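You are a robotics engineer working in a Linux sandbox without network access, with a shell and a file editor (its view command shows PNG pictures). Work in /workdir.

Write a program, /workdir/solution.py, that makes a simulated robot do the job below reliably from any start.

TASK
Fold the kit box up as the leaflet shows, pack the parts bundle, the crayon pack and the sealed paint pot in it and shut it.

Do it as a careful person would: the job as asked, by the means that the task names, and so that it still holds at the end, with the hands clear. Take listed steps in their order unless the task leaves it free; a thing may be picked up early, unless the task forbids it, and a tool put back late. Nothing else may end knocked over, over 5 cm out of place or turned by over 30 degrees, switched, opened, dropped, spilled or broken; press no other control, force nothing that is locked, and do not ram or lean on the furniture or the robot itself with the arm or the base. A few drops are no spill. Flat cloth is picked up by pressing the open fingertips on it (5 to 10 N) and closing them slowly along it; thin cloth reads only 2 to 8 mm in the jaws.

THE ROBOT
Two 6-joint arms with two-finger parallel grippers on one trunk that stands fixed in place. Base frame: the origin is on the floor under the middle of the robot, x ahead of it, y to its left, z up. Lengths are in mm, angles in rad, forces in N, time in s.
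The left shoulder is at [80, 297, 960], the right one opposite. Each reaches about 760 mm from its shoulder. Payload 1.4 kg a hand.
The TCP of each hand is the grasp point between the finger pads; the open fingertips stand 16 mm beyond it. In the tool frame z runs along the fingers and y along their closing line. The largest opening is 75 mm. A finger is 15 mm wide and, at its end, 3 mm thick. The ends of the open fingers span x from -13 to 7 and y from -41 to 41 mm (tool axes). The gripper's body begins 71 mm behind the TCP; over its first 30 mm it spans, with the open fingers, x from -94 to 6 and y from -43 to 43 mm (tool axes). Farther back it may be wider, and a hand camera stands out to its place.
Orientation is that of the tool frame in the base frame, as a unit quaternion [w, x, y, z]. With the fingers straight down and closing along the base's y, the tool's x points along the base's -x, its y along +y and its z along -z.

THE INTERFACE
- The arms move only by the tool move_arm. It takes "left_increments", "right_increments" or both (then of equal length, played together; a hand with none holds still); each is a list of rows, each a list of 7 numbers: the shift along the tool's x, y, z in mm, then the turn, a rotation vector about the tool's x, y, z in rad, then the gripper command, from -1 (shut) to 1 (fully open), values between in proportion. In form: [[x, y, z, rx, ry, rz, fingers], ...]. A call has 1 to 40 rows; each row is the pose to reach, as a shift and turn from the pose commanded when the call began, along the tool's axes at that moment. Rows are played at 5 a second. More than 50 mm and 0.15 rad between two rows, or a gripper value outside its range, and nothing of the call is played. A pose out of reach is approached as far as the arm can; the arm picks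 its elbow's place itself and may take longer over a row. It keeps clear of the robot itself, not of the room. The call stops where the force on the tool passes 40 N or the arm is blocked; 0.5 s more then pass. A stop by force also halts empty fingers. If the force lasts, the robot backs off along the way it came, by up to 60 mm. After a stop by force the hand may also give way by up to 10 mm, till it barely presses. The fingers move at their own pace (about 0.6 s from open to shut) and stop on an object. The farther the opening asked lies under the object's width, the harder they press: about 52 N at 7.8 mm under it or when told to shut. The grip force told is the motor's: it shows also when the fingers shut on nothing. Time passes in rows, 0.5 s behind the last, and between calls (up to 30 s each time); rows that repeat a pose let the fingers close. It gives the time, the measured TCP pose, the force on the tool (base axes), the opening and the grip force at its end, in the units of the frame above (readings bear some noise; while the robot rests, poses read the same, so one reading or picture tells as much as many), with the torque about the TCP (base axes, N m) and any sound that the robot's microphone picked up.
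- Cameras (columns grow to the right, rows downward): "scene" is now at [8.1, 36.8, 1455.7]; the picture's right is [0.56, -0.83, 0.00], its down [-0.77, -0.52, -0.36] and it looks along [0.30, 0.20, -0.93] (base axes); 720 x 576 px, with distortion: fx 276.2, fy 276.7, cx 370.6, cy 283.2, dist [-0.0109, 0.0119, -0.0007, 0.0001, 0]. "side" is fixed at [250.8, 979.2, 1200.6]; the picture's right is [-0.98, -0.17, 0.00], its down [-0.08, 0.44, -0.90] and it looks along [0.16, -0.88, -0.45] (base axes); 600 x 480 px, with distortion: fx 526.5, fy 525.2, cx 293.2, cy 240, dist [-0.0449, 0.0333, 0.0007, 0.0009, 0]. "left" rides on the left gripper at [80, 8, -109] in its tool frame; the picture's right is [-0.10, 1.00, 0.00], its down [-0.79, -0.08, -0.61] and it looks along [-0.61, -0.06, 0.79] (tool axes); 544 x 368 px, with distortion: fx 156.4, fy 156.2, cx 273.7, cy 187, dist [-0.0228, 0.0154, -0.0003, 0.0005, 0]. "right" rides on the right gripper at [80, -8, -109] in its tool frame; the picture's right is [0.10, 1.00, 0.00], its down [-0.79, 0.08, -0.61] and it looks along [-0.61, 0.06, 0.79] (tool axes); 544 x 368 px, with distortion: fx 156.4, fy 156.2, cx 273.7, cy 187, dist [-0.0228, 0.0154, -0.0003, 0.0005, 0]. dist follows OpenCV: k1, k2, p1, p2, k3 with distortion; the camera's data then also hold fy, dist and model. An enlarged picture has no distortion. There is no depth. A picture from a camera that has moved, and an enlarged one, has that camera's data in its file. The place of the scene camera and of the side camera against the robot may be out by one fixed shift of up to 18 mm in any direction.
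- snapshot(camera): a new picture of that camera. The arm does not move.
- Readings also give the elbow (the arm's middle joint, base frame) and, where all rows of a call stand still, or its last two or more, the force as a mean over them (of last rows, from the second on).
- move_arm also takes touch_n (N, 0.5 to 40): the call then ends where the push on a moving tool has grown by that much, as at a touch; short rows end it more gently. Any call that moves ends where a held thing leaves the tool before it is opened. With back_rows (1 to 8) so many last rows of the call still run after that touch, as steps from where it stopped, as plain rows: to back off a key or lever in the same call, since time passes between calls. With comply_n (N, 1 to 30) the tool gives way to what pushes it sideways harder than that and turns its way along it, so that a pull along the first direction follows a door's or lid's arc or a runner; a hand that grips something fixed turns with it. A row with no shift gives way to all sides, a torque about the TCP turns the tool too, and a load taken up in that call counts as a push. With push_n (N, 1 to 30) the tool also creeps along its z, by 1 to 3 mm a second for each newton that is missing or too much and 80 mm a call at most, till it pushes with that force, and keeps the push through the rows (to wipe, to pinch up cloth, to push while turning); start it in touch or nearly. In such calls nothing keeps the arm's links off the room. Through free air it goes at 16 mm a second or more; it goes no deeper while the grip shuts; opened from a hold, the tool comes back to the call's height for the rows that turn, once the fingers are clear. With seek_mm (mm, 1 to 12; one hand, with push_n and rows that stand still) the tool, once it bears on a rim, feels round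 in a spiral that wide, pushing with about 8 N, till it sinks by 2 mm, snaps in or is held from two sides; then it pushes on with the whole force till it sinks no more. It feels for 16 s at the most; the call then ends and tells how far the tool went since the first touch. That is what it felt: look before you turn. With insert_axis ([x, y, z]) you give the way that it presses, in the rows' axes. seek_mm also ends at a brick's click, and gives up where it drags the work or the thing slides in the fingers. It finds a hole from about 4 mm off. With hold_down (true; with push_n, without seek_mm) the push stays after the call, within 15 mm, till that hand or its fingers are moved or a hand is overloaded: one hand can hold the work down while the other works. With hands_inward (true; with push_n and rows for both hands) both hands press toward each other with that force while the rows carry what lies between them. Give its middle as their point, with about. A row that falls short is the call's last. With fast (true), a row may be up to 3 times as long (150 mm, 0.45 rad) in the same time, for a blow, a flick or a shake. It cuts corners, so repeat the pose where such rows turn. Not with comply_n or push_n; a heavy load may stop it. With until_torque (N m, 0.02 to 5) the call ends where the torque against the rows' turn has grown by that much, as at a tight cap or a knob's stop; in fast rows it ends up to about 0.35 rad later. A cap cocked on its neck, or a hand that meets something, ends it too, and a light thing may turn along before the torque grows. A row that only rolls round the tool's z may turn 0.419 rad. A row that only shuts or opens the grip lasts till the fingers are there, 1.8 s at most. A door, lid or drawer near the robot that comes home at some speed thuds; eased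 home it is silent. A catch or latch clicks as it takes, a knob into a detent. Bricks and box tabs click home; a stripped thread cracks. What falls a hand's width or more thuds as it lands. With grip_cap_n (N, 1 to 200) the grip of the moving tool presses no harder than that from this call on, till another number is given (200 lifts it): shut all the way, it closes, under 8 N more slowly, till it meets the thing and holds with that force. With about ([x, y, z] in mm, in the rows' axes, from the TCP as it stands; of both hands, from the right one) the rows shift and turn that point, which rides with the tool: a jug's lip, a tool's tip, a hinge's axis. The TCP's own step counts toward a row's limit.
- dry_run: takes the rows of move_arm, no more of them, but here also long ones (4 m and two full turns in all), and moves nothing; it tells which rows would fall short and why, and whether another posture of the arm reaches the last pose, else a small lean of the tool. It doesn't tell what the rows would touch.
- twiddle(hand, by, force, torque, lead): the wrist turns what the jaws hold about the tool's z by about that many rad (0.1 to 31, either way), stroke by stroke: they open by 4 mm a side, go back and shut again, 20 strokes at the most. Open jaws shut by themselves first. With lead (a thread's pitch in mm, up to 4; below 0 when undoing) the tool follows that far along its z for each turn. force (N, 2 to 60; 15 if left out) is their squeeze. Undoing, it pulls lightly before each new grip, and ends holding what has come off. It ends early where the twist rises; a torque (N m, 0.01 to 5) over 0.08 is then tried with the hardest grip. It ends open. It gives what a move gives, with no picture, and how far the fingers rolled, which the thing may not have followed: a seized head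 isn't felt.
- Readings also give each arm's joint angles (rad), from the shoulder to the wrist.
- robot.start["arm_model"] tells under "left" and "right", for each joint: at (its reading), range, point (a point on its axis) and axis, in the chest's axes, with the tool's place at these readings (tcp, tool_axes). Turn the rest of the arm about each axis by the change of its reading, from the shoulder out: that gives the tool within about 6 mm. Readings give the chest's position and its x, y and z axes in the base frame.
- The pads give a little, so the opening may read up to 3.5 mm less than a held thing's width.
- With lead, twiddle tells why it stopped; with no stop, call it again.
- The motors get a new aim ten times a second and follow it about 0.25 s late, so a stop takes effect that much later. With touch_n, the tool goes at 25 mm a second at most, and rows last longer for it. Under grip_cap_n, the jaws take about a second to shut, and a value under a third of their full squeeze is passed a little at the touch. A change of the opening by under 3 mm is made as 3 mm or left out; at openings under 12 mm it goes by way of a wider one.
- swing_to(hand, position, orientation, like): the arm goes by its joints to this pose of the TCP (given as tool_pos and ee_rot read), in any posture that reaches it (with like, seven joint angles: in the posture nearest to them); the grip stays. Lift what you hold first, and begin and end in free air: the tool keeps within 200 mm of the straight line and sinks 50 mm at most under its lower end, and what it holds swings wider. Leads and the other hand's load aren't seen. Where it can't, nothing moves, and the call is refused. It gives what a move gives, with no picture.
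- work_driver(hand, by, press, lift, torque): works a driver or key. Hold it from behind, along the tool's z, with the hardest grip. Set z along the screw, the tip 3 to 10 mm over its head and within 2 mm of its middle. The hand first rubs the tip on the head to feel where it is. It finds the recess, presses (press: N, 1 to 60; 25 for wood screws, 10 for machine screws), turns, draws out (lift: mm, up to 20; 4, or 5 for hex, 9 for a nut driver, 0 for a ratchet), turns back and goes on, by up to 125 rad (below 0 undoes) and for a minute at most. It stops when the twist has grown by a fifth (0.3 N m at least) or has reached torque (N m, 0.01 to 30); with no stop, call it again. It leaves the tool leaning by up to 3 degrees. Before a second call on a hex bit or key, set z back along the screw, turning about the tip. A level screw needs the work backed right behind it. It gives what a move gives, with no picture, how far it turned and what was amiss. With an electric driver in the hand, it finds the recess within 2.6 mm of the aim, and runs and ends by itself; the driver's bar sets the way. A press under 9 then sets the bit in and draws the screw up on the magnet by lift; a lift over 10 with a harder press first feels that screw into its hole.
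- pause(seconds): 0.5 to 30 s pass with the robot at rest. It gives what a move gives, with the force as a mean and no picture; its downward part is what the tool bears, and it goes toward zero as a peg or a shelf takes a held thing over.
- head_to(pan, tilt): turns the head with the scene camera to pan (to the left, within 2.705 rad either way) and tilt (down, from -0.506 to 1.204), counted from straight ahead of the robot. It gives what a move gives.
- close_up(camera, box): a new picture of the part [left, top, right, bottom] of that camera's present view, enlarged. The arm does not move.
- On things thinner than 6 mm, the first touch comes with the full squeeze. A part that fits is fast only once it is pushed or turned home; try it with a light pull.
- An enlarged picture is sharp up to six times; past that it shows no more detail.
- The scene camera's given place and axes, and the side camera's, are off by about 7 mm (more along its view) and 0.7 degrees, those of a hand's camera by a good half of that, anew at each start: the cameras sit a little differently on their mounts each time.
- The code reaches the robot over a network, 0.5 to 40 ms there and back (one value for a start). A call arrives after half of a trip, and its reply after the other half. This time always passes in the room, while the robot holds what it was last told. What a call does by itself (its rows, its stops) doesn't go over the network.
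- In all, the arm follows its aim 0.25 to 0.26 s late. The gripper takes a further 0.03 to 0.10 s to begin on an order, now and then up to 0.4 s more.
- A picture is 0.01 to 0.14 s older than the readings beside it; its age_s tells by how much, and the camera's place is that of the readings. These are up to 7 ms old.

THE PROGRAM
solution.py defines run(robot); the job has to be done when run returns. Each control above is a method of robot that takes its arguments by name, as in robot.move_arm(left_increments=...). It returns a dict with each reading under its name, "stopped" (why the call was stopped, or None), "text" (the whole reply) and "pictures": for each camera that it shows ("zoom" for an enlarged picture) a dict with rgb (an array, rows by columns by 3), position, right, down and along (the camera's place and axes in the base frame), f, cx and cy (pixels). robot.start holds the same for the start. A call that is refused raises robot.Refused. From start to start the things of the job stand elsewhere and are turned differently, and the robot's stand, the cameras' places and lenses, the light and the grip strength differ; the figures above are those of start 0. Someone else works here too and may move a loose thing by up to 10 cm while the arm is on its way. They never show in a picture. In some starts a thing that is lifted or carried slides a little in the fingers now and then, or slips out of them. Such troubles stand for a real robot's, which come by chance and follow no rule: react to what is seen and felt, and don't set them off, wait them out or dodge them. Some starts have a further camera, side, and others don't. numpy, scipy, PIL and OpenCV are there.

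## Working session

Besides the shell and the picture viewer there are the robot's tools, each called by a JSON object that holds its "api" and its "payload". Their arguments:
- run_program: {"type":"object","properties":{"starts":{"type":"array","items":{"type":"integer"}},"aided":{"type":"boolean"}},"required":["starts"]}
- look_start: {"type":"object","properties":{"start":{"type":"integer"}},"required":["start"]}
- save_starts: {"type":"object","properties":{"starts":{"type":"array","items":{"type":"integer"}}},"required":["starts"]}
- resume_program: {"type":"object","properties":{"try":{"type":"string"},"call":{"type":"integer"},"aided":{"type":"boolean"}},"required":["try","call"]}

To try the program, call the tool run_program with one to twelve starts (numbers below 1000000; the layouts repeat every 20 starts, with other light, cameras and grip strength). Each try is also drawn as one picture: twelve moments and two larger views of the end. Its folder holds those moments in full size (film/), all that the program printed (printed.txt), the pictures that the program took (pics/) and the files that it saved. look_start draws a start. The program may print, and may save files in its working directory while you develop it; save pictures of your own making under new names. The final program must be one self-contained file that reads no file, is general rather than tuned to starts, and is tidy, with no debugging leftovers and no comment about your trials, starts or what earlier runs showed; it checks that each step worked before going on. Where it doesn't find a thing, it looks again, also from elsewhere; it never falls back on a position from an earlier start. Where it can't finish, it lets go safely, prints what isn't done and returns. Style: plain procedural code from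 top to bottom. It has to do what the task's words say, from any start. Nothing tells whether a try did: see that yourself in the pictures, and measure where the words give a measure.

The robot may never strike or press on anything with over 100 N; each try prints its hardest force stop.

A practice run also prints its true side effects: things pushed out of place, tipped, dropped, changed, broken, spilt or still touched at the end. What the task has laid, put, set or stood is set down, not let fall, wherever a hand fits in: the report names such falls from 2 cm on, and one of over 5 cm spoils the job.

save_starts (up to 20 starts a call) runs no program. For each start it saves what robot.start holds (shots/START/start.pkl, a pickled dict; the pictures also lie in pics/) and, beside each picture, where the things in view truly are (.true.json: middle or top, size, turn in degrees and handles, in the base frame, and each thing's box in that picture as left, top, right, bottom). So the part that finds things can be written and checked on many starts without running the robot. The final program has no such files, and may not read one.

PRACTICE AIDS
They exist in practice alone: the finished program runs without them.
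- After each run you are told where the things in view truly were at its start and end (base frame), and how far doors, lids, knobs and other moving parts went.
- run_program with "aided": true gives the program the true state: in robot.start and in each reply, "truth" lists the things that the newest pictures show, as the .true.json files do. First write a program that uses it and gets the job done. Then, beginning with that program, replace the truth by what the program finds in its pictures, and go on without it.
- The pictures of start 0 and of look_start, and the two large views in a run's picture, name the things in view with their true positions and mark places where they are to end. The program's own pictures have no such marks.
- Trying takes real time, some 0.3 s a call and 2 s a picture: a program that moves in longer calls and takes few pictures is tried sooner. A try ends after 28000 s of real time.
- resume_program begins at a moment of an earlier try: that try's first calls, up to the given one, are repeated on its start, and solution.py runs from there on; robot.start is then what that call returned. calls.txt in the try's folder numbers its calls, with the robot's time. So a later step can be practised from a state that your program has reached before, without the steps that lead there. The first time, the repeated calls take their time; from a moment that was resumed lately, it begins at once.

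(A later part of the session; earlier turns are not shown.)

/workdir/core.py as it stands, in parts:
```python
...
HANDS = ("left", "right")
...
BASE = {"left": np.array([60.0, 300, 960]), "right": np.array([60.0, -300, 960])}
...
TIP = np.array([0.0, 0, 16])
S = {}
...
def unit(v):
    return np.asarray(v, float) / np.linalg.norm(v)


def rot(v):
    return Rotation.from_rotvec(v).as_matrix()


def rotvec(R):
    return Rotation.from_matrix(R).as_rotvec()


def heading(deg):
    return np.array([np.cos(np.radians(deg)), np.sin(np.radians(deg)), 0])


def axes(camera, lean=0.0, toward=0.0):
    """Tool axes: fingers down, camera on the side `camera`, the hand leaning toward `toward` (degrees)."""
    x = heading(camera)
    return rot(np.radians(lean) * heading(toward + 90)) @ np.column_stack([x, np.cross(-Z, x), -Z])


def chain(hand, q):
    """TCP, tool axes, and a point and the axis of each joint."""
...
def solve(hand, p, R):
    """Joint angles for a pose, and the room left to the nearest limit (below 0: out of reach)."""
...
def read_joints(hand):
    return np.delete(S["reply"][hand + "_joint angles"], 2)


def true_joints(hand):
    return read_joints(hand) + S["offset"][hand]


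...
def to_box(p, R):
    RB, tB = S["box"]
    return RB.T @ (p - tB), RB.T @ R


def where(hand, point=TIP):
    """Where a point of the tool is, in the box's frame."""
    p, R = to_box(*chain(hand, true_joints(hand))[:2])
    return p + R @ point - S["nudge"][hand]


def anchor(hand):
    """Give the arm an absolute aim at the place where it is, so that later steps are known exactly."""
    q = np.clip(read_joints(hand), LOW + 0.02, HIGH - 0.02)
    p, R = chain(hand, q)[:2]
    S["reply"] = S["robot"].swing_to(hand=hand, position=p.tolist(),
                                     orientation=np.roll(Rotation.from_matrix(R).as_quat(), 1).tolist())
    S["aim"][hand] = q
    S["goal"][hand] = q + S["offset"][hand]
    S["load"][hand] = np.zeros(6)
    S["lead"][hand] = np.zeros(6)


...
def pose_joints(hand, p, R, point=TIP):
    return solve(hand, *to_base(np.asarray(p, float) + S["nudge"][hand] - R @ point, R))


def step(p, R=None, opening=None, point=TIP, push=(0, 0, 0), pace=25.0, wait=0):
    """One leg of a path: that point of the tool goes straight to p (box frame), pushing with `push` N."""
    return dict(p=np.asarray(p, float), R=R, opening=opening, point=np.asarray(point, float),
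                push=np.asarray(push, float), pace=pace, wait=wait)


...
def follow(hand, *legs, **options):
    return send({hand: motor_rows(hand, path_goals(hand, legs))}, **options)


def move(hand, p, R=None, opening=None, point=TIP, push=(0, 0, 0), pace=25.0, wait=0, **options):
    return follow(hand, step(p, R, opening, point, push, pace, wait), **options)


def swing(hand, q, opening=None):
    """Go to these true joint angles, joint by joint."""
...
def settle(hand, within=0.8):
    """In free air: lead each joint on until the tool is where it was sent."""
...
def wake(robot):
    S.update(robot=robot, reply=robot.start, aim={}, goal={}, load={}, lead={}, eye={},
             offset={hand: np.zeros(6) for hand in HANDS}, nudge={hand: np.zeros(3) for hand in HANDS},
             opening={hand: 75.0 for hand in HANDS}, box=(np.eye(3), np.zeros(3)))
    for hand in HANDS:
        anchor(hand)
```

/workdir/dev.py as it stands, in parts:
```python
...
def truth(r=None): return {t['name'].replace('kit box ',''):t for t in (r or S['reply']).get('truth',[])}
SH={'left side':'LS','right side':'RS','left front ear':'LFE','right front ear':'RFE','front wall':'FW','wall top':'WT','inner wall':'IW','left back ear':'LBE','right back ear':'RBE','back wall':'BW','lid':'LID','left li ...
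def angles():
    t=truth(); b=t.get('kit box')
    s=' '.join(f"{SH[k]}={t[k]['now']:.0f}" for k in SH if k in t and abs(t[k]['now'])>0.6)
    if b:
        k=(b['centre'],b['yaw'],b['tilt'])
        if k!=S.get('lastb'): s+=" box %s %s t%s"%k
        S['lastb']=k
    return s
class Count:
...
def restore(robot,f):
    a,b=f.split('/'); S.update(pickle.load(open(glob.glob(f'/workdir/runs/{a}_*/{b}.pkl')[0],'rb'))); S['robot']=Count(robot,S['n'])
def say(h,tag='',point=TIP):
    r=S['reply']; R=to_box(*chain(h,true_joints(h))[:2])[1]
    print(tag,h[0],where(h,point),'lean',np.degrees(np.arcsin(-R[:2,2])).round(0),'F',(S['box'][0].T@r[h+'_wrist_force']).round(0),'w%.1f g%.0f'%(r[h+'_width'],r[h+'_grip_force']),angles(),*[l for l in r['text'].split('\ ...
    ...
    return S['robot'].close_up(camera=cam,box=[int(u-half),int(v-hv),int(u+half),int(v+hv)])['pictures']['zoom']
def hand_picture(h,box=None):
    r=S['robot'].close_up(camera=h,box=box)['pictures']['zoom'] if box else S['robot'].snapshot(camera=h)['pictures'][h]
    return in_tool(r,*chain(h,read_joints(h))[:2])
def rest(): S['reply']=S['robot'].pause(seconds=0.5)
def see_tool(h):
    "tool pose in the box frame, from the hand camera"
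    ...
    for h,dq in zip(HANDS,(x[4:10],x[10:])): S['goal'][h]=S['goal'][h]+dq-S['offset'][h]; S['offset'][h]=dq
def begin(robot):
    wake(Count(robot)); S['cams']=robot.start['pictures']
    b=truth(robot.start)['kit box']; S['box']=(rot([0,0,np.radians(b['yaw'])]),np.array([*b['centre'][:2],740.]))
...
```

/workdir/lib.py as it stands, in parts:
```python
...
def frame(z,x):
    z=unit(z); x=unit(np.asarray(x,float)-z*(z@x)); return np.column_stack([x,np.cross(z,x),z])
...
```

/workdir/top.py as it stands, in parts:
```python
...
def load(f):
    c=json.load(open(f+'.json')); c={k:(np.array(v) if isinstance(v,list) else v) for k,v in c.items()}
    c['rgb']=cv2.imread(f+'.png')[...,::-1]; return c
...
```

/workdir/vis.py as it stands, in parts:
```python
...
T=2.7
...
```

{"api": "resume_program", "payload": {"try": "019_start18", "call": 89, "aided": true}}

```text
start 18: the program ran to its end; ended at 170 s after 26 calls; force stops 0; side effects: none; picture: runs/021_start18/film.png
truly, at the start (base frame, mm): kit box middle [376.0, 122.0, 741.0], turned 35.0 degrees; parts bundle middle [658.0, -39.0, 755.0], turned -37.0 degrees; kit box inside top [375.0, 123.0, 743.0], turned 35.0 degrees; crayon pack middle [610.0, -103.0, 755.0], turned -37.0 degrees; sealed paint pot middle [563.0, -168.0, 759.0], turned -37.0 degrees; kit box left side middle [284.0, 57.0, 741.0], turned to 0.0 degrees (shut 90.0, open 0.0); kit box left front ear middle [342.0, -25.0, 741.0], turned to 0.0 degrees (shut 90.0, open 0.0); kit box back wall middle [319.0, 204.0, 741.0], turned to -0.0 degrees (shut 90.0, open 0.0); kit box left back ear middle [227.0, 139.0, 741.0], turned to 0.0 degrees (shut 90.0, open 0.0); kit box front wall middle [434.0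, 40.0, 741.0], turned to -0.0 degrees (shut 90.0, open 0.0); kit box wall top middle [446.0, 22.0, 741.0], turned to 0.0 degrees (shut 90.0, open 0.0); kit box right side middle [468.0, 187.0, 741.0], turned to 0.0 degrees (shut 90.0, open 0.0); kit box inner wall middle [459.0, 4.0, 741.0], turned to 0.0 degrees (shut 90.0, open 0.0); kit box lid middle [264.0, 282.0, 741.0], turned to 0.0 degrees (shut 90.0, open 0.0); kit box right back ear middle [411.0, 268.0, 741.0], turned to 0.0 degrees (shut 90.0, open 0.0); kit box left lid wing middle [178.0, 225.0, 741.0], turned to 0.0 degrees (shut 90.0, open 0.0)
truly, at the end (base frame, mm): kit box middle [394.0, 136.0, 741.0], turned 35.0 degrees; parts bundle middle [658.0, -39.0, 755.0], turned -37.0 degrees; kit box inside top [393.0, 137.0, 743.0], turned 35.0 degrees; crayon pack middle [610.0, -103.0, 755.0], turned -37.0 degrees; sealed paint pot middle [563.0, -168.0, 759.0], turned -37.0 degrees; kit box left side middle [311.0, 77.0, 758.0], turned to 64.1 degrees (shut 90.0, open 0.0); kit box left back ear middle [253.0, 158.0, 758.0], turned to -1.4 degrees (shut 90.0, open 0.0); kit box left front ear middle [369.0, -6.0, 758.0], turned to -1.4 degrees (shut 90.0, open 0.0); kit box back wall middle [336.0, 218.0, 741.0], turned to -0.0 degrees (shut 90.0, open 0.0); kit box front wall middle [452.0, 54.0, 742.0], turned to 0.5 degrees (shut 90.0, open 0.0); kit box wall top middle [465.0, 36.0, 742.0], turned to -0.0 degrees (shut 90.0, open 0.0); kit box inner wall middle [477.0, 19.0, 742.0], turned to -0.0 degrees (shut 90.0, open 0.0); kit box right side middle [486.0, 201.0, 742.0], turned to 1.3 degrees (shut 90.0, open 0.0); kit box right back ear middle [429.0, 282.0, 742.0], turned to 0.5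 degrees (shut 90.0, open 0.0); kit box left lid wing middle [196.0, 238.0, 742.0], turned to 0.1 degrees (shut 90.0, open 0.0); kit box right front ear middle [544.0, 118.0, 742.0], turned to 0.4 degrees (shut 90.0, open 0.0)
truly, parts that move: kit box left side turns from 90 (shut) to 0 (open) degrees: 0 at the start, 0 to 137.6 on the way, 64.1 at the end; kit box left front ear turns from 90 (shut) to 0 (open) degrees: 0 at the start, -7 to 0 on the way, -1.4 at the end; kit box back wall turns from 90 (shut) to 0 (open) degrees: -0 at the start, -0 to 0.8 on the way, -0 at the end; kit box left back ear turns from 90 (shut) to 0 (open) degrees: 0 at the start, -6.9 to 0 on the way, -1.4 at the end; kit box front wall turns from 90 (shut) to 0 (open) degrees: -0 at the start, -0 to 0.6 on the way, 0.5 at the end; kit box wall top turns from 90 (shut) to 0 (open) degrees: 0 at the start, 0 to 0 on the way, -0 at the end; kit box right side turns from 90 (shut) to 0 (open) degrees: 0 at the start, 0 to 3.2 on the way, 1.3 at the end; kit box inner wall turns from 90 (shut) to 0 (open) degrees: 0 at the start, 0 to 0 on the way, -0 at the end
out l [-114.5    0.1   30. ] lean [0. 0.] F [-1.  2.  1.] w0.0 g44 LS=79 RS=1 LFE=-1 LBE=-1 box [391.0, 135.0, 741.0] 35.0 t0
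push l [-105.2    0.4   29.6] lean [ 0. -0.] F [-1.  4.  0.] w0.0 g44 LS=79 RS=1 LFE=-1 LBE=-1
push l [-101.1    0.5   30. ] lean [ 0. -0.] F [-2.  4.  0.] w0.0 g44 LS=79 RS=1 LFE=-1 LBE=-1 box [393.0, 136.0, 741.0] 35.0 t0
push l [-97.6   0.4  29.8] lean [ 0. -0.] F [-1.  4.  1.] w0.0 g44 LS=80 RS=1 LFE=-1 LBE=-1 box [396.0, 139.0, 742.0] 36.0 t0
push l [-93.5  -0.1  29.8] lean [0. 0.] F [-2.  3.  0.] w0.0 g44 LS=80 RS=1 LFE=-1 LBE=-1 box [398.0, 142.0, 741.0] 36.0 t0
push l [-89.5   0.7  29.2] lean [ 0. -0.] F [-3.  5.  2.] w0.0 g44 LS=80 RS=1 LFE=-1 LBE=-1 box [402.0, 145.0, 741.0] 37.0 t0
push l [-85.5   0.   29.5] lean [ 0. -0.] F [-3.  4.  1.] w0.0 g44 LS=80 RS=1 LFE=-1 LBE=-1 box [405.0, 148.0, 741.0] 38.0 t0
push l [-80.2   0.   29.5] lean [0. 0.] F [-2.  3.  1.] w0.0 g44 LS=80 RS=1 LFE=-1 LBE=-1 box [408.0, 152.0, 741.0] 38.0 t0
in l [-80.    0.6  27.8] lean [ 0. -0.] F [ 0. -1.  3.] w0.0 g44 LS=79 RS=1 LFE=-1 LBE=-1
pull l [-97.4   1.4  27.2] lean [ 0. -0.] F [ 1. -2. -1.] w0.0 g44 LS=76 RS=1 LFE=-1 LBE=-1 box [407.0, 151.0, 741.0] 38.0 t0
pull l [-103.3    0.9   27.2] lean [ 0. -0.] F [ 3. -5. -0.] w0.0 g44 LS=72 RS=1 LFE=-1 LBE=-1 box [404.0, 147.0, 742.0] 37.0 t0
pull l [-108.5    0.9   26.5] lean [ 0. -0.] F [ 1. -4. -1.] w0.0 g44 LS=70 RS=1 LFE=-1 LBE=-1 box [401.0, 144.0, 741.0] 37.0 t0
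pull l [-113.6    0.3   22.7] lean [0. 0.] F [ 1. -0.  3.] w0.0 g45 LS=66 RS=1 LFE=-1 LBE=-1 box [399.0, 141.0, 742.0] 36.0 t0
pull l [-120.1    0.5   22.5] lean [ 0. -0.] F [ 2. -2.  1.] w0.0 g45 LS=64 RS=1 LFE=-1 LBE=-1 box [394.0, 136.0, 741.0] 35.0 t0
end l [-78.5  -0.4  69.5] lean [ 0. -0.] F [-0.  0. -3.] w0.0 g44 LS=64 RS=1 LFE=-1 LBE=-1
KEEP state call 115
```

```bash
cd /workdir
cat > see.py <<'E'
from core import *

# The kit box in its own frame (u across, v toward the lid), measured flat: each panel's parent, a point
# of its hinge, the heading in which it lies from that hinge, and its outline.
CARD = 2.7


def mirrored(outline):
    return [(-u, v) for u, v in outline[::-1]]


def both(outline):
    return outline + mirrored(outline)


PANELS = {
    "base": (None, (0, 0), 0, both([(94.3, -81.5), (94.3, 81.5)])),
    "front wall": ("base", (0, -81.5), -90, both([(95.4, -118.7), (95.4, -87), (94.3, -81.5)])),
    "wall top": ("front wall", (0, -118.7), -90, both([(91, -125.4), (91.4, -118.7)])),
    "inner wall": ("wall top", (0, -125.4), -90,
                   both([(34.3, -160), (36, -162.8), (67.9, -162.8), (69.3, -160), (88.5, -160), (91, -125.4)])),
    "back wall": ("base", (0, 81.5), 90, both([(94.3, 81.5), (94.3, 118.5)])),
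    "lid": ("back wall", (0, 118.5), 90, both([(90.3, 118.5), (90.3, 271.8)])),
    "flap": ("lid", (0, 271.8), 90, both([(84.8, 271.8), (73.4, 301.4)])),
}
for name, parent, (u, v), lies, outline in (
        ("side", "base", (94, 0), 0, [(94, -79), (131.2, -79), (131.2, 79), (94, 79)]),
        ("front ear", "side", (113, -78.1), -90, [(97.4, -78.1), (97.4, -125.2), (119, -125.2), (129.4, -105.4), (129.4, -78.1)]),
        ("back ear", "side", (113, 78.1), 90, [(129.4, 78.1), (129.4, 103.1), (119, 123), (97.7, 123), (97.7, 78.1)]),
        ("wing", "lid", (89.4, 195), 0,
         [(89.4, 125.3), (99, 128.9), (109.5, 140.3), (118.9, 157.5), (118.9, 254.5), (89.4, 266.1)])):
    PANELS["right " + name] = (parent.replace("side", "right side"), (u, v), lies, outline)
    PANELS["left " + name] = (parent.replace("side", "left side"), (-u, v), 180 - lies, mirrored(outline))


def panel_pose(name, angles):
    """Rotation and shift that take a panel from the flat blank to where these hinge angles (degrees) put it."""
    parent, (u, v), lies, _ = PANELS[name]
    if parent is None:
        return np.eye(3), np.zeros(3)
    R0, t0 = panel_pose(parent, angles)
    R, hinge = rot(np.radians(angles.get(name, 0)) * heading(lies - 90)), np.array([u, v, CARD / 2])
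    return R0 @ R, t0 + R0 @ (hinge - R @ hinge)


def project(cam, points):
    d = np.asarray(points, float) - cam["position"]
    depth = np.maximum(d @ cam["along"], 1.0)
    x, y = d @ cam["right"] / depth, d @ cam["down"] / depth
    k1, k2, p1, p2, k3 = cam.get("dist", np.zeros(5))
    r2 = np.minimum(x * x + y * y, 6.0)
    k = 1 + r2 * (k1 + r2 * (k2 + r2 * k3))
    x, y = x * k + 2 * p1 * x * y + p2 * (r2 + 2 * x * x), y * k + 2 * p2 * x * y + p1 * (r2 + 2 * y * y)
    return np.stack([cam["cx"] + cam["f"] * x, cam["cy"] + cam.get("fy", cam["f"]) * y], axis=-1)


def carried(cam, R, t):
    """The camera's data after the rigid motion x -> R x + t."""
    return dict(cam, position=R @ cam["position"] + t, **{k: R @ cam[k] for k in ("right", "down", "along")})
E
sed -n '/def project/,/^def /p' lib.py; python3 - <<'E'
import pickle
s=pickle.load(open('/workdir/shots/18/start.pkl','rb'))
print({k:(v if k!='rgb' else v.shape) for k,v in s['pictures']['left'].items()})
E
```

```text
def project(c,X):
    d=np.asarray(X,float)-c['position']; z=d@c['along']; x=d@c['right']/z; y=d@c['down']/z
    if c.get('dist') is not None:
        k1,k2,p1,p2,k3=c['dist']; r2=x*x+y*y; k=1+r2*(k1+r2*(k2+r2*k3))
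        x,y=x*k+2*p1*x*y+p2*(r2+2*x*x),y*k+p1*(r2+2*y*y)+2*p2*x*y
    return np.stack([c['cx']+c['f']*x,c['cy']+c.get('fy',c['f'])*y],-1)
def zoom(cam,c,X,half):
{'position': array([ 234.8,  121. , 1060.9]), 'right': array([0.0977, 0.9952, 0.0014]), 'down': array([ 0.7769, -0.0772,  0.6249]), 'along': array([ 0.622 , -0.0599, -0.7807]), 'f': 156.4, 'cx': 273.7, 'cy': 187.0, 'fy': 156.2, 'dist': array([-0.0228,  0.0154, -0.0003,  0.0005,  0.    ]), 'model': 'radial', 'age_s': 0.053, 'rgb': (368, 544, 3)}
```

```bash
cd /workdir && cat >> see.py <<'E'


def hand_picture(hand, box=None):
    """A picture of the hand's camera, with the camera's data in the tool's frame."""
    robot = S["robot"]
    cam = robot.close_up(camera=hand, box=box)["pictures"]["zoom"] if box else robot.snapshot(camera=hand)["pictures"][hand]
    p, R = chain(hand, read_joints(hand))[:2]
    cam = carried(cam, R.T, -R.T @ p)
    return dict(cam, position=S["eye"].get(hand, cam["position"]))


def in_box_frame(hand, cam):
    p, R = to_box(*chain(hand, true_joints(hand))[:2])
    return carried(cam, R, p)


def find_eye(hand):
    """Place the hand's camera against the fingers, from the open fingertips seen over the card."""
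    cam = hand_picture(hand, [194, 122, 354, 230])
    half = S["reply"][hand + "_width"] / 2 + 0.85
    tips, seen = np.array([[5, -half, 16], [5, half, 16]]), []
    along, across = np.meshgrid(np.arange(-18, 16, 0.125), np.arange(-16, 16, 0.125), indexing="ij")
    for tip in tips:
        at = project(cam, tip)
        up = unit(at - project(cam, tip + [0, np.sign(tip[1]) * 1.5, -15])) * cam["f"] / 145
        side = np.array([-up[1], up[0]])
        grid = at + along[..., None] * up + across[..., None] * side
        patch = map_coordinates(cam["rgb"][..., 0].astype(np.float32), [grid[..., 1], grid[..., 0]], order=1)
        patch = cv2.GaussianBlur(patch, (0, 0), 1.5)
        dark = (patch < np.percentile(patch, [3, 70]).mean()).astype(np.uint8)
        count, labels = cv2.connectedComponents(cv2.morphologyEx(dark, cv2.MORPH_OPEN, np.ones((9, 9))))
        finger = labels == 1 + np.argmax(np.bincount(labels[:16].ravel(), minlength=count + 1)[1:])
        top = np.nonzero(finger.any(axis=1))[0].max(initial=12)
        middle = np.nonzero(finger[top - 10:top - 4])[1].mean()
        seen.append(at + along[top, 0] * up + (middle * 0.125 - 16) * side)
    fit = least_squares(lambda d: (project(cam, tips - d) - seen).ravel(), np.zeros(3))
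    if np.abs(fit.fun).max() * 145 / cam["f"] < 1.2 and np.abs(fit.x).max() < 16:
        S["eye"][hand] = cam["position"] + fit.x
    return fit.x


def silhouette(cam, angles):
    """Points on the box's outline as this camera sees it: their panels, flat places and edge directions."""
    mask = np.zeros(cam["rgb"].shape[:2], np.uint8)
    names, places, ways = [], [], []
    for name, (_, _, _, outline) in PANELS.items():
        R, t = panel_pose(name, angles)
        face = CARD if (R.T @ (cam["position"] - t))[2] > 0 else 0.0
        corners = np.array([(u, v, face) for u, v in outline])
        ring = []
        for a, b in zip(corners, np.roll(corners, -1, axis=0)):
            length = np.linalg.norm(b - a)
            ring += list(np.linspace(a, b, int(length / 20) + 2))
            for s in np.linspace(3, length - 3, int(length / 6)) if length > 12 else []:
                names.append(name), places.append(a + (b - a) * s / length), ways.append((b - a) / length)
        cv2.fillPoly(mask, [np.clip(project(cam, np.array(ring) @ R.T + t), -4000, 4000).round().astype(np.int32)], 1)
    names, places, ways = np.array(names), np.array(places), np.array(ways)
    points = folded(names, places, angles)
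    at = project(cam, points)
    way = project(cam, folded(names, places + ways, angles)) - at
    normal = way[:, ::-1] * [1, -1] / np.maximum(np.linalg.norm(way, axis=1, keepdims=True), 1e-6)
    reach = 2 + 3 * cam["f"] / np.linalg.norm(points - cam["position"], axis=1, keepdims=True)
    ahead, behind = (map_coordinates(mask, (at + s * reach * normal).T[::-1], order=0, cval=1) for s in (1, -1))
    keep = (ahead != behind) & ((points - cam["position"]) @ cam["along"] > 30)
    return names[keep], places[keep], (ways * np.where(ahead, -1, 1)[:, None])[keep]


def folded(names, places, angles):
    points = np.empty_like(places)
    for name in set(names):
        R, t = panel_pose(name, angles)
        points[names == name] = places[names == name] @ R.T + t
    return points


def fit_box(cam, angles, free=(), tilt=0.004, reaches=(24, 12, 6, 3, 2)):
    """Fit the box's outline to the edges of the card in a picture.

    Gives the box's turn and shift, its hinge angles, and how many outline points lie on an edge."""
    picture = cv2.GaussianBlur(cam["rgb"].astype(np.float32), (0, 0), 0.7)
    brown = picture[..., 0] - picture[..., 2]
    x = np.zeros(6 + len(free))
    spread = np.array([40, 40, 150 * tilt, tilt, tilt, 0.2] + [0.3] * len(free))

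    def state(x):
        R = rot(x[3:6])
        return carried(cam, R.T, -R.T @ x[:3]), {**angles, **{n: angles.get(n, 0) + np.degrees(a) for n, a in zip(free, x[6:])}}

    def pixels(x, places):
        view, now = state(x)
        return project(view, folded(names, places, now))

    for reach in reaches:
        view, now = state(x)
        names, places, ways = silhouette(view, now)
        if len(names) < 8:
            return rot(x[3:6]), x[:3], now, 0
        at = pixels(x, places)
        way = pixels(x, places + ways) - at
        normal = way[:, ::-1] * [1, -1] / np.linalg.norm(way, axis=1, keepdims=True)
        scale = cam["f"] / ((folded(names, places, now) - view["position"]) @ view["along"])
        half = max(3, int(reach * np.median(scale)))
        steps = np.arange(-half - 2, half + 2.1, 0.5)
        profile = map_coordinates(brown, (at[:, None] + normal[:, None] * steps[:, None]).T[::-1], order=1, cval=np.nan).T
        drop, steps = np.nan_to_num(profile[:, :-4] - profile[:, 4:]), steps[2:-2]
        best = np.clip(np.argmax(drop * (1 - 0.3 * np.abs(steps) / half), axis=1), 1, len(steps) - 2)
        before, peak, after = (drop[np.arange(len(best)), best + k] for k in (-1, 0, 1))
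        fine = np.clip(0.25 * (before - after) / np.minimum(before - 2 * peak + after, -1e-6), -0.5, 0.5)
        edge = at + normal * (steps[best] + fine)[:, None]
        for _ in range(4):
            at = pixels(x, places)
            miss = ((edge - at) * normal).sum(axis=1)
            slope = np.array([((pixels(x + d, places) - at) * normal).sum(axis=1) * 1e4 for d in np.eye(len(x)) * 1e-4]).T
            weight = (peak > 22) / (1 + (miss / (scale * max(0.6, reach / 3))) ** 2) ** 2 / max(1.0, reach / 3) ** 2
            stiff = np.diag(spread ** -2.0)
            x = x + np.linalg.solve(slope.T @ (slope * weight[:, None]) + stiff, slope.T @ (weight * miss) - stiff @ x)
    good = (peak > 22) & (np.abs(miss) < np.maximum(scale, 0.8))
    S["seen"] = {name: int(good[names == name].sum()) for name in PANELS}
    return rot(x[3:6]), x[:3], state(x)[1], int(good.sum())


def shift_box(R, t):
    RB, tB = S["box"]
    S["box"] = (RB @ rot(Z * rotvec(R)[2]), tB + RB @ (t * [1, 1, 0]))


def look(hand, free=()):
    """Bring the box's place, and these hinge angles, up to date from the hand's camera."""
    cam = S["cam"] = in_box_frame(hand, hand_picture(hand))
    R, t, angles, count = fit_box(cam, S["angle"], free)
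    S["fit"] = (R, t, angles)
    if count >= 25:
        shift_box(R, t)
        S["angle"] = angles
    return count


def fit_arms(looks, box):
    """The joints' offsets and the box's place that explain where the cameras saw the tools."""
    def misses(x):
        RB, rows = rot(Z * x[3]) @ box[0], []
        for hand, q, p, R in looks:
            p1, R1 = chain(hand, q + x[4:].reshape(2, 6)[HANDS.index(hand)])[:2]
            rows += [p1 - box[1] - x[:3] - RB @ p, 150 * rotvec(R1 @ (RB @ R).T)]
        return np.concatenate(rows + [x[:4] / [10, 10, 3, 0.03], x[4:] / np.tile([0.025, 0.03, 0.03, 0.04, 0.04, 0.06], 2)])

    fit = least_squares(misses, np.zeros(16), loss="soft_l1", f_scale=2.0)
    S["box"] = (rot(Z * fit.x[3]) @ box[0], box[1] + fit.x[:3])
    for hand, offset in zip(HANDS, fit.x[4:].reshape(2, 6)):
        S["goal"][hand] = S["goal"][hand] + offset - S["offset"][hand]
        S["offset"][hand] = offset
    return fit.fun[:-16].reshape(-1, 6)


def toward_shoulder(hand, p):
    """Heading (degrees) and distance from a point of the box's frame to the arm's base."""
    d = to_box(BASE[hand], np.eye(3))[0] - p
    return np.degrees(np.arctan2(d[1], d[0])), np.hypot(d[0], d[1])


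def park(hand):
    swing(hand, np.array([-0.8 if hand == "left" else -0.5, 0, 1.7, 1.3, 1.57, 0]))


def calibrate():
    """Both hands look at the flat blank from several postures."""
    box, looks = S["box"], []
    views = {"right": (((0, 0, 45), 180, 0, 0), ((-40, 40, 50), 130, 10, 60), ((0, -40, 45), 230, 10, -60)),
             "left": (((0, 0, 45), 0, 0, 0), ((-50, -20, 45), 60, 22, 150), ((40, -30, 45), -60, 22, -90),
                      ((0, 30, 50), -10, 25, 0))}
    park("left")
    for hand in ("right", "left"):
        for k, (p, turn, lean, way) in enumerate(views[hand]):
            back, far = toward_shoulder(hand, p)
            R = rot(np.radians(lean) * heading(back + way + 90)) @ axes(back + turn % 180 * 1.0 - 180 * (turn > 90) * (turn < 180), np.clip((far - 420) / 4, 0, 45), back)
            if k == 0:
                swing(hand, pose_joints(hand, np.add(p, [0, 0, 60]), R)[0], 75)
            move(hand, p, R, 75, wait=1)
            if hand not in S["eye"]:
                print("eye", hand, find_eye(hand))
            cam = hand_picture(hand)
            Rb, tb, _, count = fit_box(in_box_frame(hand, cam), {}, tilt=0.05, reaches=(32, 20, 12, 6, 3, 2))
            if count >= 50:
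                tcp, tool = to_box(*chain(hand, true_joints(hand))[:2])
                looks.append((hand, read_joints(hand), Rb.T @ (tcp - tb), Rb.T @ tool))
                misses = fit_arms(looks, box)
            print("  look", hand, count, tb, np.degrees(rotvec(Rb)))
        move(hand, np.add(p, [0, 0, 50]), R)
        if hand == "right":
            park(hand)
    print("cal", misses.std().round(2), S["box"][1] - box[1], np.degrees(S["offset"]["left"]), np.degrees(S["offset"]["right"]))
E
python3 - <<'E'
import re
s=open('/workdir/see.py').read()
s=s.replace('''(((0, 0, 45), 180, 0, 0), ((-40, 40, 50), 130, 10, 60), ((0, -40, 45), 230, 10, -60))''','''(((0, 0, 45), 0, 0, 0), ((-40, 40, 50), -50, 10, 60), ((0, -40, 45), 50, 10, -60))''')
s=s.replace("axes(back + turn % 180 * 1.0 - 180 * (turn > 90) * (turn < 180), np","axes(back + turn, np")
open('/workdir/see.py','w').write(s)
d=open('/workdir/dev.py').read()
d=d.replace("from core import *\nimport vis\nfrom vis import project,moved,in_tool,fit_flat,eye_offset,T\n","from see import *\nT=CARD\n")
d=d[:d.index("def hand_picture")]+"def rest(): S['reply']=S['robot'].pause(seconds=0.5)\n"+d[d.index("def begin"):]
d=d.replace("wake(Count(robot));","wake(Count(robot)); S['angle']={};")
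d+='''
def overlay(name=None):
    cam=S['cam']; R,t,ang=S['fit']; view=carried(cam,R.T,-R.T@t); k=2
    im=cv2.resize(cam['rgb'][...,::-1].copy(),None,fx=k,fy=k)
    n,p,w=silhouette(view,ang)
    for q in project(view,folded(n,p,ang)): cv2.circle(im,tuple(((q+.5)*k*16-8).astype(int).tolist()),16,(0,255,0),-1,cv2.LINE_AA,4)
    S['ov']=S.get('ov',0)+1; cv2.imwrite(f"ov{S['ov']:02d}.png",im)
def tlook(h,free=(),ov=False):
    n=look(h,free); R,t,ang=S['fit']
    print('  look',n,t,'%.1f'%np.degrees(rotvec(R)[2]),' '.join(f'{SH[k]}={ang[k]:.0f}' for k in free))
    if ov: overlay()
'''
d=d.replace("'lid flap':'FL'}","'lid flap':'FL','flap':'FL','left wing':'LW','right wing':'RW'}")
open('/workdir/dev.py','w').write(d)
E
cat > job.py <<'E'
from dev import *


def inner_tip(side, width):
    return (0, side * (width / 2 + 1.6), 16)


def best_side(hand, poses):
    """Of the two ways round for the tool, the one that leaves the joints most room. poses(side): (p, R, point)."""
    return max((1, -1), key=lambda side: min(min(pose_joints(hand, *pose)[1] for pose in poses(side)), 0.5)
               - 0.02 * np.abs(pose_joints(hand, *poses(side)[0])[0] - S["goal"][hand]).max())


def travel(hand, p, R, opening, point=TIP, height=90):
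    """Up, over at that height, and down to p."""
    here = where(hand)
    if here[2] < height - 10:
        move(hand, [here[0], here[1], height], pace=40)
    swing(hand, pose_joints(hand, [p[0], p[1], max(p[2], height)], R, point)[0], opening)
    move(hand, p, R, opening, point, pace=25)


def pin(hand, spot, R, opening, point, force=20):
    """Set one fingertip down on the card and press."""
    move(hand, spot + 5 * Z, R, opening, point, pace=12)
    settle(hand)
    follow(hand, step(spot - 2 * Z, R, opening, point, pace=3), step(spot, R, opening, point, (0, 0, -force), pace=4))


def fold_up(hand, hinge, inward, length, last=21):
    hinge, n = np.array([*hinge, CARD]), heading(inward)
    side = best_side(hand, lambda side: [(hinge + a * n, axes(inward + 90 * side, lean, inward), inner_tip(side, 50))
                                         for a, lean in ((5, -3), (5, 35), (30, 40))])
    R = lambda lean: axes(inward + 90 * side, lean, inward)
    down = (0, 0, -20)
    spot, span = hinge + 5 * n, length + 5 - 3.2
    travel(hand, spot + 30 * Z, R(-3.3), span + 7, inner_tip(side, span + 7))
    tlook(hand)
    pin(hand, spot, R(-3.3), span + 7, inner_tip(side, span + 7)); say(hand, "pin", inner_tip(side, span + 7))
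    move(hand, spot, None, span - 8, inner_tip(side, span), down, wait=5, grip_cap_n=12); say(hand, "squeeze", inner_tip(side, span))
    for lean in (12, 24, 36):
        move(hand, spot, R(lean), span - 8, inner_tip(side, span - 1), down, pace=7); say(hand, str(lean), inner_tip(side, span))
    spot = hinge + 30 * n
    follow(hand, step(spot - 25 * n, None, 50, inner_tip(side, 50), wait=1), step(spot - 25 * n + 15 * Z, R(15), 74, inner_tip(side, 50)))
    pin(hand, spot, R(-2), 74, inner_tip(side, 74)); say(hand, "pin2", inner_tip(side, 74))
    span = 30 + length * np.cos(0.28) - 2.5
    move(hand, spot, None, span - 5, inner_tip(side, span), down, wait=6, grip_cap_n=6); say(hand, "squeeze2", inner_tip(side, span))
    for lean in (10, 20, 30, 40):
        a = np.radians(lean)
        width = np.sqrt(max(length ** 2 - (10 + 30 * np.sin(a)) ** 2, 0)) + 30 * np.cos(a) - 2.5
        move(hand, spot, R(lean), width - 5, inner_tip(side, width), down, pace=6); say(hand, str(lean), inner_tip(side, S["reply"][hand + "_width"]))
    for width in (35, 27, last):
        move(hand, spot, None, width, inner_tip(side, width), down, wait=3); say(hand, "close", inner_tip(side, S["reply"][hand + "_width"]))
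    move(hand, spot, None, 66, inner_tip(side, 66), wait=2)
    move(hand, spot + 60 * Z, R(20), 66, inner_tip(side, 66)); say(hand, "off")
E
cat > solution.py <<'E'
import sys; sys.path.insert(0,'/workdir')
from job import *
def run(robot):
    begin(robot); calibrate(); keep('cal')
    fold_up('left',(-94,0),0,37.2); S['angle']['left side']=78; tlook('left',['left side'],1); keep('ls')
E
```

```text
(no output)
```

{"api": "run_program", "payload": {"starts": [18], "aided": true}}

```text
start 18: the program ran to its end; ended at 80 s after 53 calls; force stops 0; side effects: none; picture: runs/022_start18/film.png
truly, at the start (base frame, mm): kit box middle [376.0, 122.0, 741.0], turned 35.0 degrees; parts bundle middle [658.0, -39.0, 755.0], turned -37.0 degrees; kit box inside top [375.0, 123.0, 743.0], turned 35.0 degrees; crayon pack middle [610.0, -103.0, 755.0], turned -37.0 degrees; sealed paint pot middle [563.0, -168.0, 759.0], turned -37.0 degrees; kit box left side middle [284.0, 57.0, 741.0], turned to 0.0 degrees (shut 90.0, open 0.0); kit box left front ear middle [342.0, -25.0, 741.0], turned to 0.0 degrees (shut 90.0, open 0.0); kit box back wall middle [319.0, 204.0, 741.0], turned to -0.0 degrees (shut 90.0, open 0.0); kit box left back ear middle [227.0, 139.0, 741.0], turned to 0.0 degrees (shut 90.0, open 0.0); kit box front wall middle [434.0, 40.0, 741.0], turned to -0.0 degrees (shut 90.0, open 0.0); kit box wall top middle [446.0, 22.0, 741.0], turned to 0.0 degrees (shut 90.0, open 0.0); kit box right side middle [468.0, 187.0, 741.0], turned to 0.0 degrees (shut 90.0, open 0.0); kit box inner wall middle [459.0, 4.0, 741.0], turned to 0.0 degrees (shut 90.0, open 0.0); kit box lid middle [264.0, 282.0, 741.0], turned to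 0.0 degrees (shut 90.0, open 0.0); kit box right back ear middle [411.0, 268.0, 741.0], turned to 0.0 degrees (shut 90.0, open 0.0); kit box left lid wing middle [178.0, 225.0, 741.0], turned to 0.0 degrees (shut 90.0, open 0.0)
truly, at the end (base frame, mm): kit box middle [382.0, 127.0, 741.0], turned 36.0 degrees; parts bundle middle [658.0, -39.0, 755.0], turned -37.0 degrees; kit box inside top [381.0, 129.0, 743.0], turned 36.0 degrees; crayon pack middle [610.0, -103.0, 755.0], turned -37.0 degrees; sealed paint pot middle [563.0, -168.0, 759.0], turned -37.0 degrees; kit box left side middle [292.0, 62.0, 747.0], turned to 16.5 degrees (shut 90.0, open 0.0); kit box left back ear middle [234.0, 142.0, 747.0], turned to 0.1 degrees (shut 90.0, open 0.0); kit box left front ear middle [351.0, -20.0, 747.0], turned to 0.0 degrees (shut 90.0, open 0.0); kit box back wall middle [324.0, 208.0, 741.0], turned to 0.0 degrees (shut 90.0, open 0.0); kit box front wall middle [441.0, 46.0, 742.0], turned to 0.3 degrees (shut 90.0, open 0.0); kit box wall top middle [454.0, 28.0, 742.0], turned to -0.0 degrees (shut 90.0, open 0.0); kit box inner wall middle [467.0, 11.0, 742.0], turned to -0.0 degrees (shut 90.0, open 0.0); kit box left lid wing middle [183.0, 227.0, 742.0], turned to 0.0 degrees (shut 90.0, open 0.0); kit box right side middle [474.0, 193.0, 742.0], turned to 0.0 degrees (shut 90.0, open 0.0); kit box lid middle [268.0, 285.0, 741.0], turned to -0.0 degrees (shut 90.0, open 0.0); kit box right back ear middle [415.0, 274.0, 742.0], turned to 0.0 degrees (shut 90.0, open 0.0)
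truly, parts that move: kit box left side turns from 90 (shut) to 0 (open) degrees: 0 at the start, 0 to 41.5 on the way, 16.5 at the end; kit box left front ear turns from 90 (shut) to 0 (open) degrees: 0 at the start, 0 to 0 on the way, 0 at the end; kit box back wall turns from 90 (shut) to 0 (open) degrees: -0 at the start, -0 to 0.2 on the way, 0 at the end; kit box left back ear turns from 90 (shut) to 0 (open) degrees: 0 at the start, 0 to 0.1 on the way, 0.1 at the end; kit box front wall turns from 90 (shut) to 0 (open) degrees: -0 at the start, -0 to 0.3 on the way, 0.3 at the end; kit box wall top turns from 90 (shut) to 0 (open) degrees: 0 at the start, 0 to 0 on the way, -0 at the end; kit box right side turns from 90 (shut) to 0 (open) degrees: 0 at the start, 0 to 0 on the way, 0 at the end; kit box inner wall turns from 90 (shut) to 0 (open) degrees: 0 at the start, 0 to 0 on the way, -0 at the end
eye right [ 0.   1.2 -0.6]
  look right 161 [ 6.9 13.4  8.9] [ 1.1 -2.1 -3.3]
  look right 166 [-1.   0.8  0.2] [0.3 0.  0.1]
  look right 158 [ 1.  -0.4  2.6] [-0.3 -0.7 -0.4]
eye left [ 1.4  7.1 -7.8]
  look left 89 [  0.6 -12.8   0.3] [-2.3 -1.9 -0.1]
  look left 167 [-1.1 -0.9  1.9] [ 0.4 -0.1 -0.4]
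  look left 105 [ 0.2  0.9 -1.7] [-0.1  0.   0.6]
  look left 121 [ 0.6 -1.4  1.3] [-0.3 -0.2  0.3]
cal 0.61 [-11.4   3.1  -0.2] [-1.1 -0.2  1.1  1.8 -0.9 -0.2] [-0.2  0.2  1.2  1.1 -1.4 -3.7]
KEEP cal call 24
  look 102 [-0.7 -2.9  1.2] -0.0 
pin l [-90.7   3.3   3. ] lean [-3. -0.] F [ 0.  2. 17.] w46.0 g0  box [376.0, 122.0, 741.0] 35.0 t0
squeeze l [-91.    3.1   3.4] lean [-3. -0.] F [-1.  3. 16.] w39.1 g11  box [375.0, 121.0, 741.0] 35.0 t0
12 l [-90.2   3.7   2.2] lean [12. -1.] F [-4.  4. 21.] w38.4 g8 LS=17
24 l [-90.1   3.9   0.9] lean [24. -1.] F [-4.  3. 20.] w35.7 g8 LS=28
36 l [-90.7   4.6  -1. ] lean [36. -1.] F [-3.  2. 18.] w30.4 g0 LS=9 box [376.0, 122.0, 742.0] 35.0 t0
pin2 l [-66.3   3.6   2.9] lean [-1. -0.] F [-0. -2. 16.] w74.5 g1 LS=9 box [381.0, 127.0, 741.0] 36.0 t0
squeeze2 l [-64.4   3.7   2.7] lean [-2. -1.] F [-0.  2. 17.] w58.5 g0 LS=9 box [379.0, 125.0, 741.0] 36.0 t0
10 l [-67.2   4.2   1.9] lean [10. -1.] F [-1.  3. 20.] w55.5 g6 LS=28 box [379.0, 125.0, 741.0] 35.0 t0
20 l [-68.4   4.2   1.6] lean [20. -1.] F [-3.  4. 19.] w50.9 g1 LS=42 box [380.0, 125.0, 741.0] 36.0 t0
30 l [-69.5   4.3   0.5] lean [31. -1.] F [-4.  5. 19.] w46.4 g0 LS=16 box [382.0, 127.0, 741.0] 36.0 t0
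40 l [-69.9   4.2   0.3] lean [40. -1.] F [-6.  6. 20.] w38.4 g0 LS=16
close l [-70.3   5.2   0. ] lean [41. -1.] F [-5.  4. 19.] w33.8 g0 LS=16
close l [-69.9   4.5   0. ] lean [40. -1.] F [-4.  2. 19.] w26.2 g0 LS=16
close l [-69.9   4.5   0.1] lean [41. -1.] F [-5.  5. 20.] w22.0 g0 LS=16
off l [-96.9   2.1  73.7] lean [20. -0.] F [ 3. -5. -0.] w66.1 g0 LS=16
  look 82 [7.7 1.6 0.8] 1.0 LS=32
KEEP ls call 53
```

```bash
cd /workdir && python3 - <<'E'
s=open('job.py').read()
s=s[:s.index("def fold_up")]+'''def width(hand):
    return S["reply"][hand + "_width"]


def fold_up(hand, hinge, inward, length, last=21):
    hinge, n = np.array([*hinge, CARD]), heading(inward)
    side = best_side(hand, lambda side: [(hinge + a * n, axes(inward + 90 * side, lean, inward), inner_tip(side, 50))
                                         for a, lean in ((5, -3), (5, 35), (30, 40))])
    R = lambda lean: axes(inward + 90 * side, lean, inward)
    tip = lambda w=None: inner_tip(side, width(hand) if w is None else w)
    down = (0, 0, -22)
    spot, span = hinge + 4 * n, length + 4 - 3.2
    travel(hand, spot + 30 * Z, R(-3.3), span + 7, tip(span + 7))
    tlook(hand)
    pin(hand, spot, R(-3.3), span + 7, tip(span + 7), 22); say(hand, "pin", tip())
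    move(hand, spot, None, span - 14, tip(span), down, wait=5, grip_cap_n=14); say(hand, "squeeze", tip())
    for lean in (24, 30, 36, 42):
        move(hand, spot, R(lean), span - 14, tip(), down, pace=9); say(hand, str(lean), tip())
    follow(hand, step(spot, None, None, tip(), pace=8), step(spot + 8 * Z, None, None, tip(), pace=8))
    spot = hinge + 30 * n
    move(hand, spot + 20 * Z, R(10), 74, tip(74))
    pin(hand, spot, R(-2), 74, tip(74), 22); say(hand, "pin2", tip())
    span = 30 + length * np.cos(0.28) - 2.5
    move(hand, spot, None, span - 15, tip(span), down, wait=6, grip_cap_n=6); say(hand, "squeeze2", tip())
    inside = width(hand) + 1.5 - length * np.cos(0.28)
    for lean in (10, 20, 30, 40):
        a = np.radians(lean)
        w = np.sqrt(max(length ** 2 - (10 + inside * np.sin(a)) ** 2, 0)) + inside * np.cos(a) - 1.5
        move(hand, spot, R(lean), w - 9, tip(w - 2), down, pace=6); say(hand, "%d %.0f" % (lean, w), tip())
    for w in (27, last):
        move(hand, spot, None, w, tip(w), down, wait=3); say(hand, "close", tip())
    follow(hand, step(spot, None, None, tip(), pace=8), step(spot + 5 * Z, None, None, tip(), pace=8), step(spot + 5 * Z, None, 66, tip(66), wait=1))
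    move(hand, spot + 60 * Z, R(20), 66, tip(66)); say(hand, "off")
'''
open('job.py','w').write(s)
E
cat > solution.py <<'E'
import sys; sys.path.insert(0,'/workdir')
from job import *
def run(robot):
    restore(robot,'022/cal')
    fold_up('left',(-94,0),0,37.2); S['angle']['left side']=78; tlook('left',['left side'],1); keep('ls')
E
```

```text
(no output)
```

{"api": "resume_program", "payload": {"try": "022_start18", "call": 24, "aided": true}}

```text
start 18: the program ran to its end; ended at 82 s after 29 calls; force stops 0; side effects: none; picture: runs/023_start18/film.png
truly, at the start (base frame, mm): kit box middle [376.0, 122.0, 741.0], turned 35.0 degrees; parts bundle middle [658.0, -39.0, 755.0], turned -37.0 degrees; kit box inside top [375.0, 123.0, 743.0], turned 35.0 degrees; crayon pack middle [610.0, -103.0, 755.0], turned -37.0 degrees; sealed paint pot middle [563.0, -168.0, 759.0], turned -37.0 degrees; kit box left side middle [284.0, 57.0, 741.0], turned to 0.0 degrees (shut 90.0, open 0.0); kit box left front ear middle [342.0, -25.0, 741.0], turned to 0.0 degrees (shut 90.0, open 0.0); kit box back wall middle [319.0, 204.0, 741.0], turned to -0.0 degrees (shut 90.0, open 0.0); kit box left back ear middle [227.0, 139.0, 741.0], turned to 0.0 degrees (shut 90.0, open 0.0); kit box front wall middle [434.0, 40.0, 741.0], turned to -0.0 degrees (shut 90.0, open 0.0); kit box wall top middle [446.0, 22.0, 741.0], turned to 0.0 degrees (shut 90.0, open 0.0); kit box right side middle [468.0, 187.0, 741.0], turned to 0.0 degrees (shut 90.0, open 0.0); kit box inner wall middle [459.0, 4.0, 741.0], turned to 0.0 degrees (shut 90.0, open 0.0); kit box lid middle [264.0, 282.0, 741.0], turned to 0.0 degrees (shut 90.0, open 0.0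); kit box right back ear middle [411.0, 268.0, 741.0], turned to 0.0 degrees (shut 90.0, open 0.0); kit box left lid wing middle [178.0, 225.0, 741.0], turned to 0.0 degrees (shut 90.0, open 0.0)
truly, at the end (base frame, mm): kit box middle [386.0, 135.0, 741.0], turned 37.0 degrees; parts bundle middle [658.0, -39.0, 755.0], turned -37.0 degrees; kit box inside top [385.0, 136.0, 743.0], turned 37.0 degrees; crayon pack middle [610.0, -103.0, 755.0], turned -37.0 degrees; sealed paint pot middle [563.0, -168.0, 759.0], turned -37.0 degrees; kit box left side middle [297.0, 67.0, 746.0], turned to 12.7 degrees (shut 90.0, open 0.0); kit box left front ear middle [358.0, -13.0, 746.0], turned to 0.0 degrees (shut 90.0, open 0.0); kit box left back ear middle [237.0, 146.0, 746.0], turned to 0.1 degrees (shut 90.0, open 0.0); kit box front wall middle [447.0, 55.0, 742.0], turned to 0.4 degrees (shut 90.0, open 0.0); kit box back wall middle [326.0, 215.0, 741.0], turned to -0.0 degrees (shut 90.0, open 0.0); kit box wall top middle [460.0, 37.0, 742.0], turned to -0.0 degrees (shut 90.0, open 0.0); kit box inner wall middle [473.0, 20.0, 742.0], turned to -0.0 degrees (shut 90.0, open 0.0); kit box left lid wing middle [185.0, 230.0, 742.0], turned to 0.0 degrees (shut 90.0, open 0.0); kit box right side middle [476.0, 203.0, 742.0], turned to 0.0 degrees (shut 90.0, open 0.0); kit box lid middle [269.0, 290.0, 742.0], turned to 0.0 degrees (shut 90.0, open 0.0); kit box right back ear middle [416.0, 282.0, 742.0], turned to 0.0 degrees (shut 90.0, open 0.0)
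truly, parts that move: kit box left side turns from 90 (shut) to 0 (open) degrees: 0 at the start, 0 to 34.6 on the way, 12.7 at the end; kit box left front ear turns from 90 (shut) to 0 (open) degrees: 0 at the start, 0 to 0 on the way, 0 at the end; kit box back wall turns from 90 (shut) to 0 (open) degrees: -0 at the start, -0 to 0.2 on the way, -0 at the end; kit box left back ear turns from 90 (shut) to 0 (open) degrees: 0 at the start, 0 to 0.1 on the way, 0.1 at the end; kit box front wall turns from 90 (shut) to 0 (open) degrees: -0 at the start, -0 to 0.4 on the way, 0.4 at the end; kit box wall top turns from 90 (shut) to 0 (open) degrees: 0 at the start, 0 to 0 on the way, -0 at the end; kit box right side turns from 90 (shut) to 0 (open) degrees: 0 at the start, 0 to 0 on the way, 0 at the end; kit box inner wall turns from 90 (shut) to 0 (open) degrees: 0 at the start, 0 to 0 on the way, -0 at the end
  look 99 [-0.5 -2.9  1.2] -0.0 
pin l [-90.6   1.1   3.1] lean [-3.  0.] F [ 1.  1. 19.] w44.8 g0  box [376.0, 122.0, 741.0] 35.0 t0
squeeze l [-91.5   1.3   3. ] lean [-3.  0.] F [-2. -0. 19.] w38.4 g12  box [375.0, 121.0, 741.0] 35.0 t0
24 l [-90.9   2.5   0.8] lean [23. -1.] F [-3.  3. 22.] w36.5 g10 LS=28
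30 l [-94.    1.8   1. ] lean [29. -1.] F [ 1. -3. 19.] w24.3 g0 LS=9 box [376.0, 122.0, 742.0] 35.0 t0
36 l [-93.3   2.3  -0.1] lean [37. -1.] F [-6.  5. 21.] w23.9 g0 LS=9
42 l [-92.8   2.1  -0.2] lean [42. -0.] F [-5.  4. 21.] w23.9 g0 LS=9
pin2 l [-64.8  -1.7   2.2] lean [-2.  1.] F [ 0.  3. 19.] w73.7 g0 LS=9 box [380.0, 127.0, 741.0] 36.0 t0
squeeze2 l [-69.   -1.4   2.2] lean [-1.  1.] F [-0.  1. 17.] w55.5 g10 LS=10 box [378.0, 126.0, 741.0] 36.0 t0
10 54 l [-73.1  -2.    1.6] lean [11. -0.] F [-0.  1. 22.] w46.4 g15 LS=27 box [381.0, 128.0, 741.0] 36.0 t0
20 51 l [-74.7  -2.    1.3] lean [21. -0.] F [-5.  4. 22.] w41.8 g2 LS=35 box [382.0, 129.0, 741.0] 36.0 t0
30 48 l [-75.9  -1.5   0.5] lean [32.  0.] F [-3. -0. 20.] w38.8 g0 LS=13 box [384.0, 130.0, 741.0] 36.0 t0
40 43 l [-75.   -1.8  -0. ] lean [41.  0.] F [-5.  1. 19.] w34.6 g0 LS=13
close l [-74.9  -1.   -0.6] lean [41. -0.] F [-7.  2. 21.] w25.8 g0 LS=13
close l [-74.6  -1.5  -0.1] lean [42. -0.] F [-5. -1. 20.] w21.7 g0 LS=13
off l [-97.2   1.8  73.1] lean [20. -0.] F [ 2. -6. -2.] w66.5 g0 LS=13 box [386.0, 135.0, 741.0] 37.0 t0
  look 72 [14.6  4.9  0.7] 2.3 LS=32
KEEP ls call 53
```

```bash
cd /workdir && cat > solution.py <<'E'
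import sys; sys.path.insert(0,'/workdir')
from dev import *
def run(robot):
    restore(robot,'019/state')
    h='left'; P=np.array([-84,0,T])
    for a in (44,40,30,20,10,0,-10,-20,-10,0,10,20,30,40):
        move(h,P,axes(90,a,0),0,TIP,push=(0,0,-6),pace=6,wait=2)
        r=S['reply']; RB=S['box'][0]; F=RB.T@r[h+'_wrist_force']; M=RB.T@r[h+'_ft_torque']; R=to_box(*chain(h,true_joints(h))[:2])[1]
        print(a,F,(M-np.cross(R@[0,0,.016],F))*100,where(h),truth()['left side']['now'],truth()['kit box']['tilt'])
E
```

```text
(no output)
```

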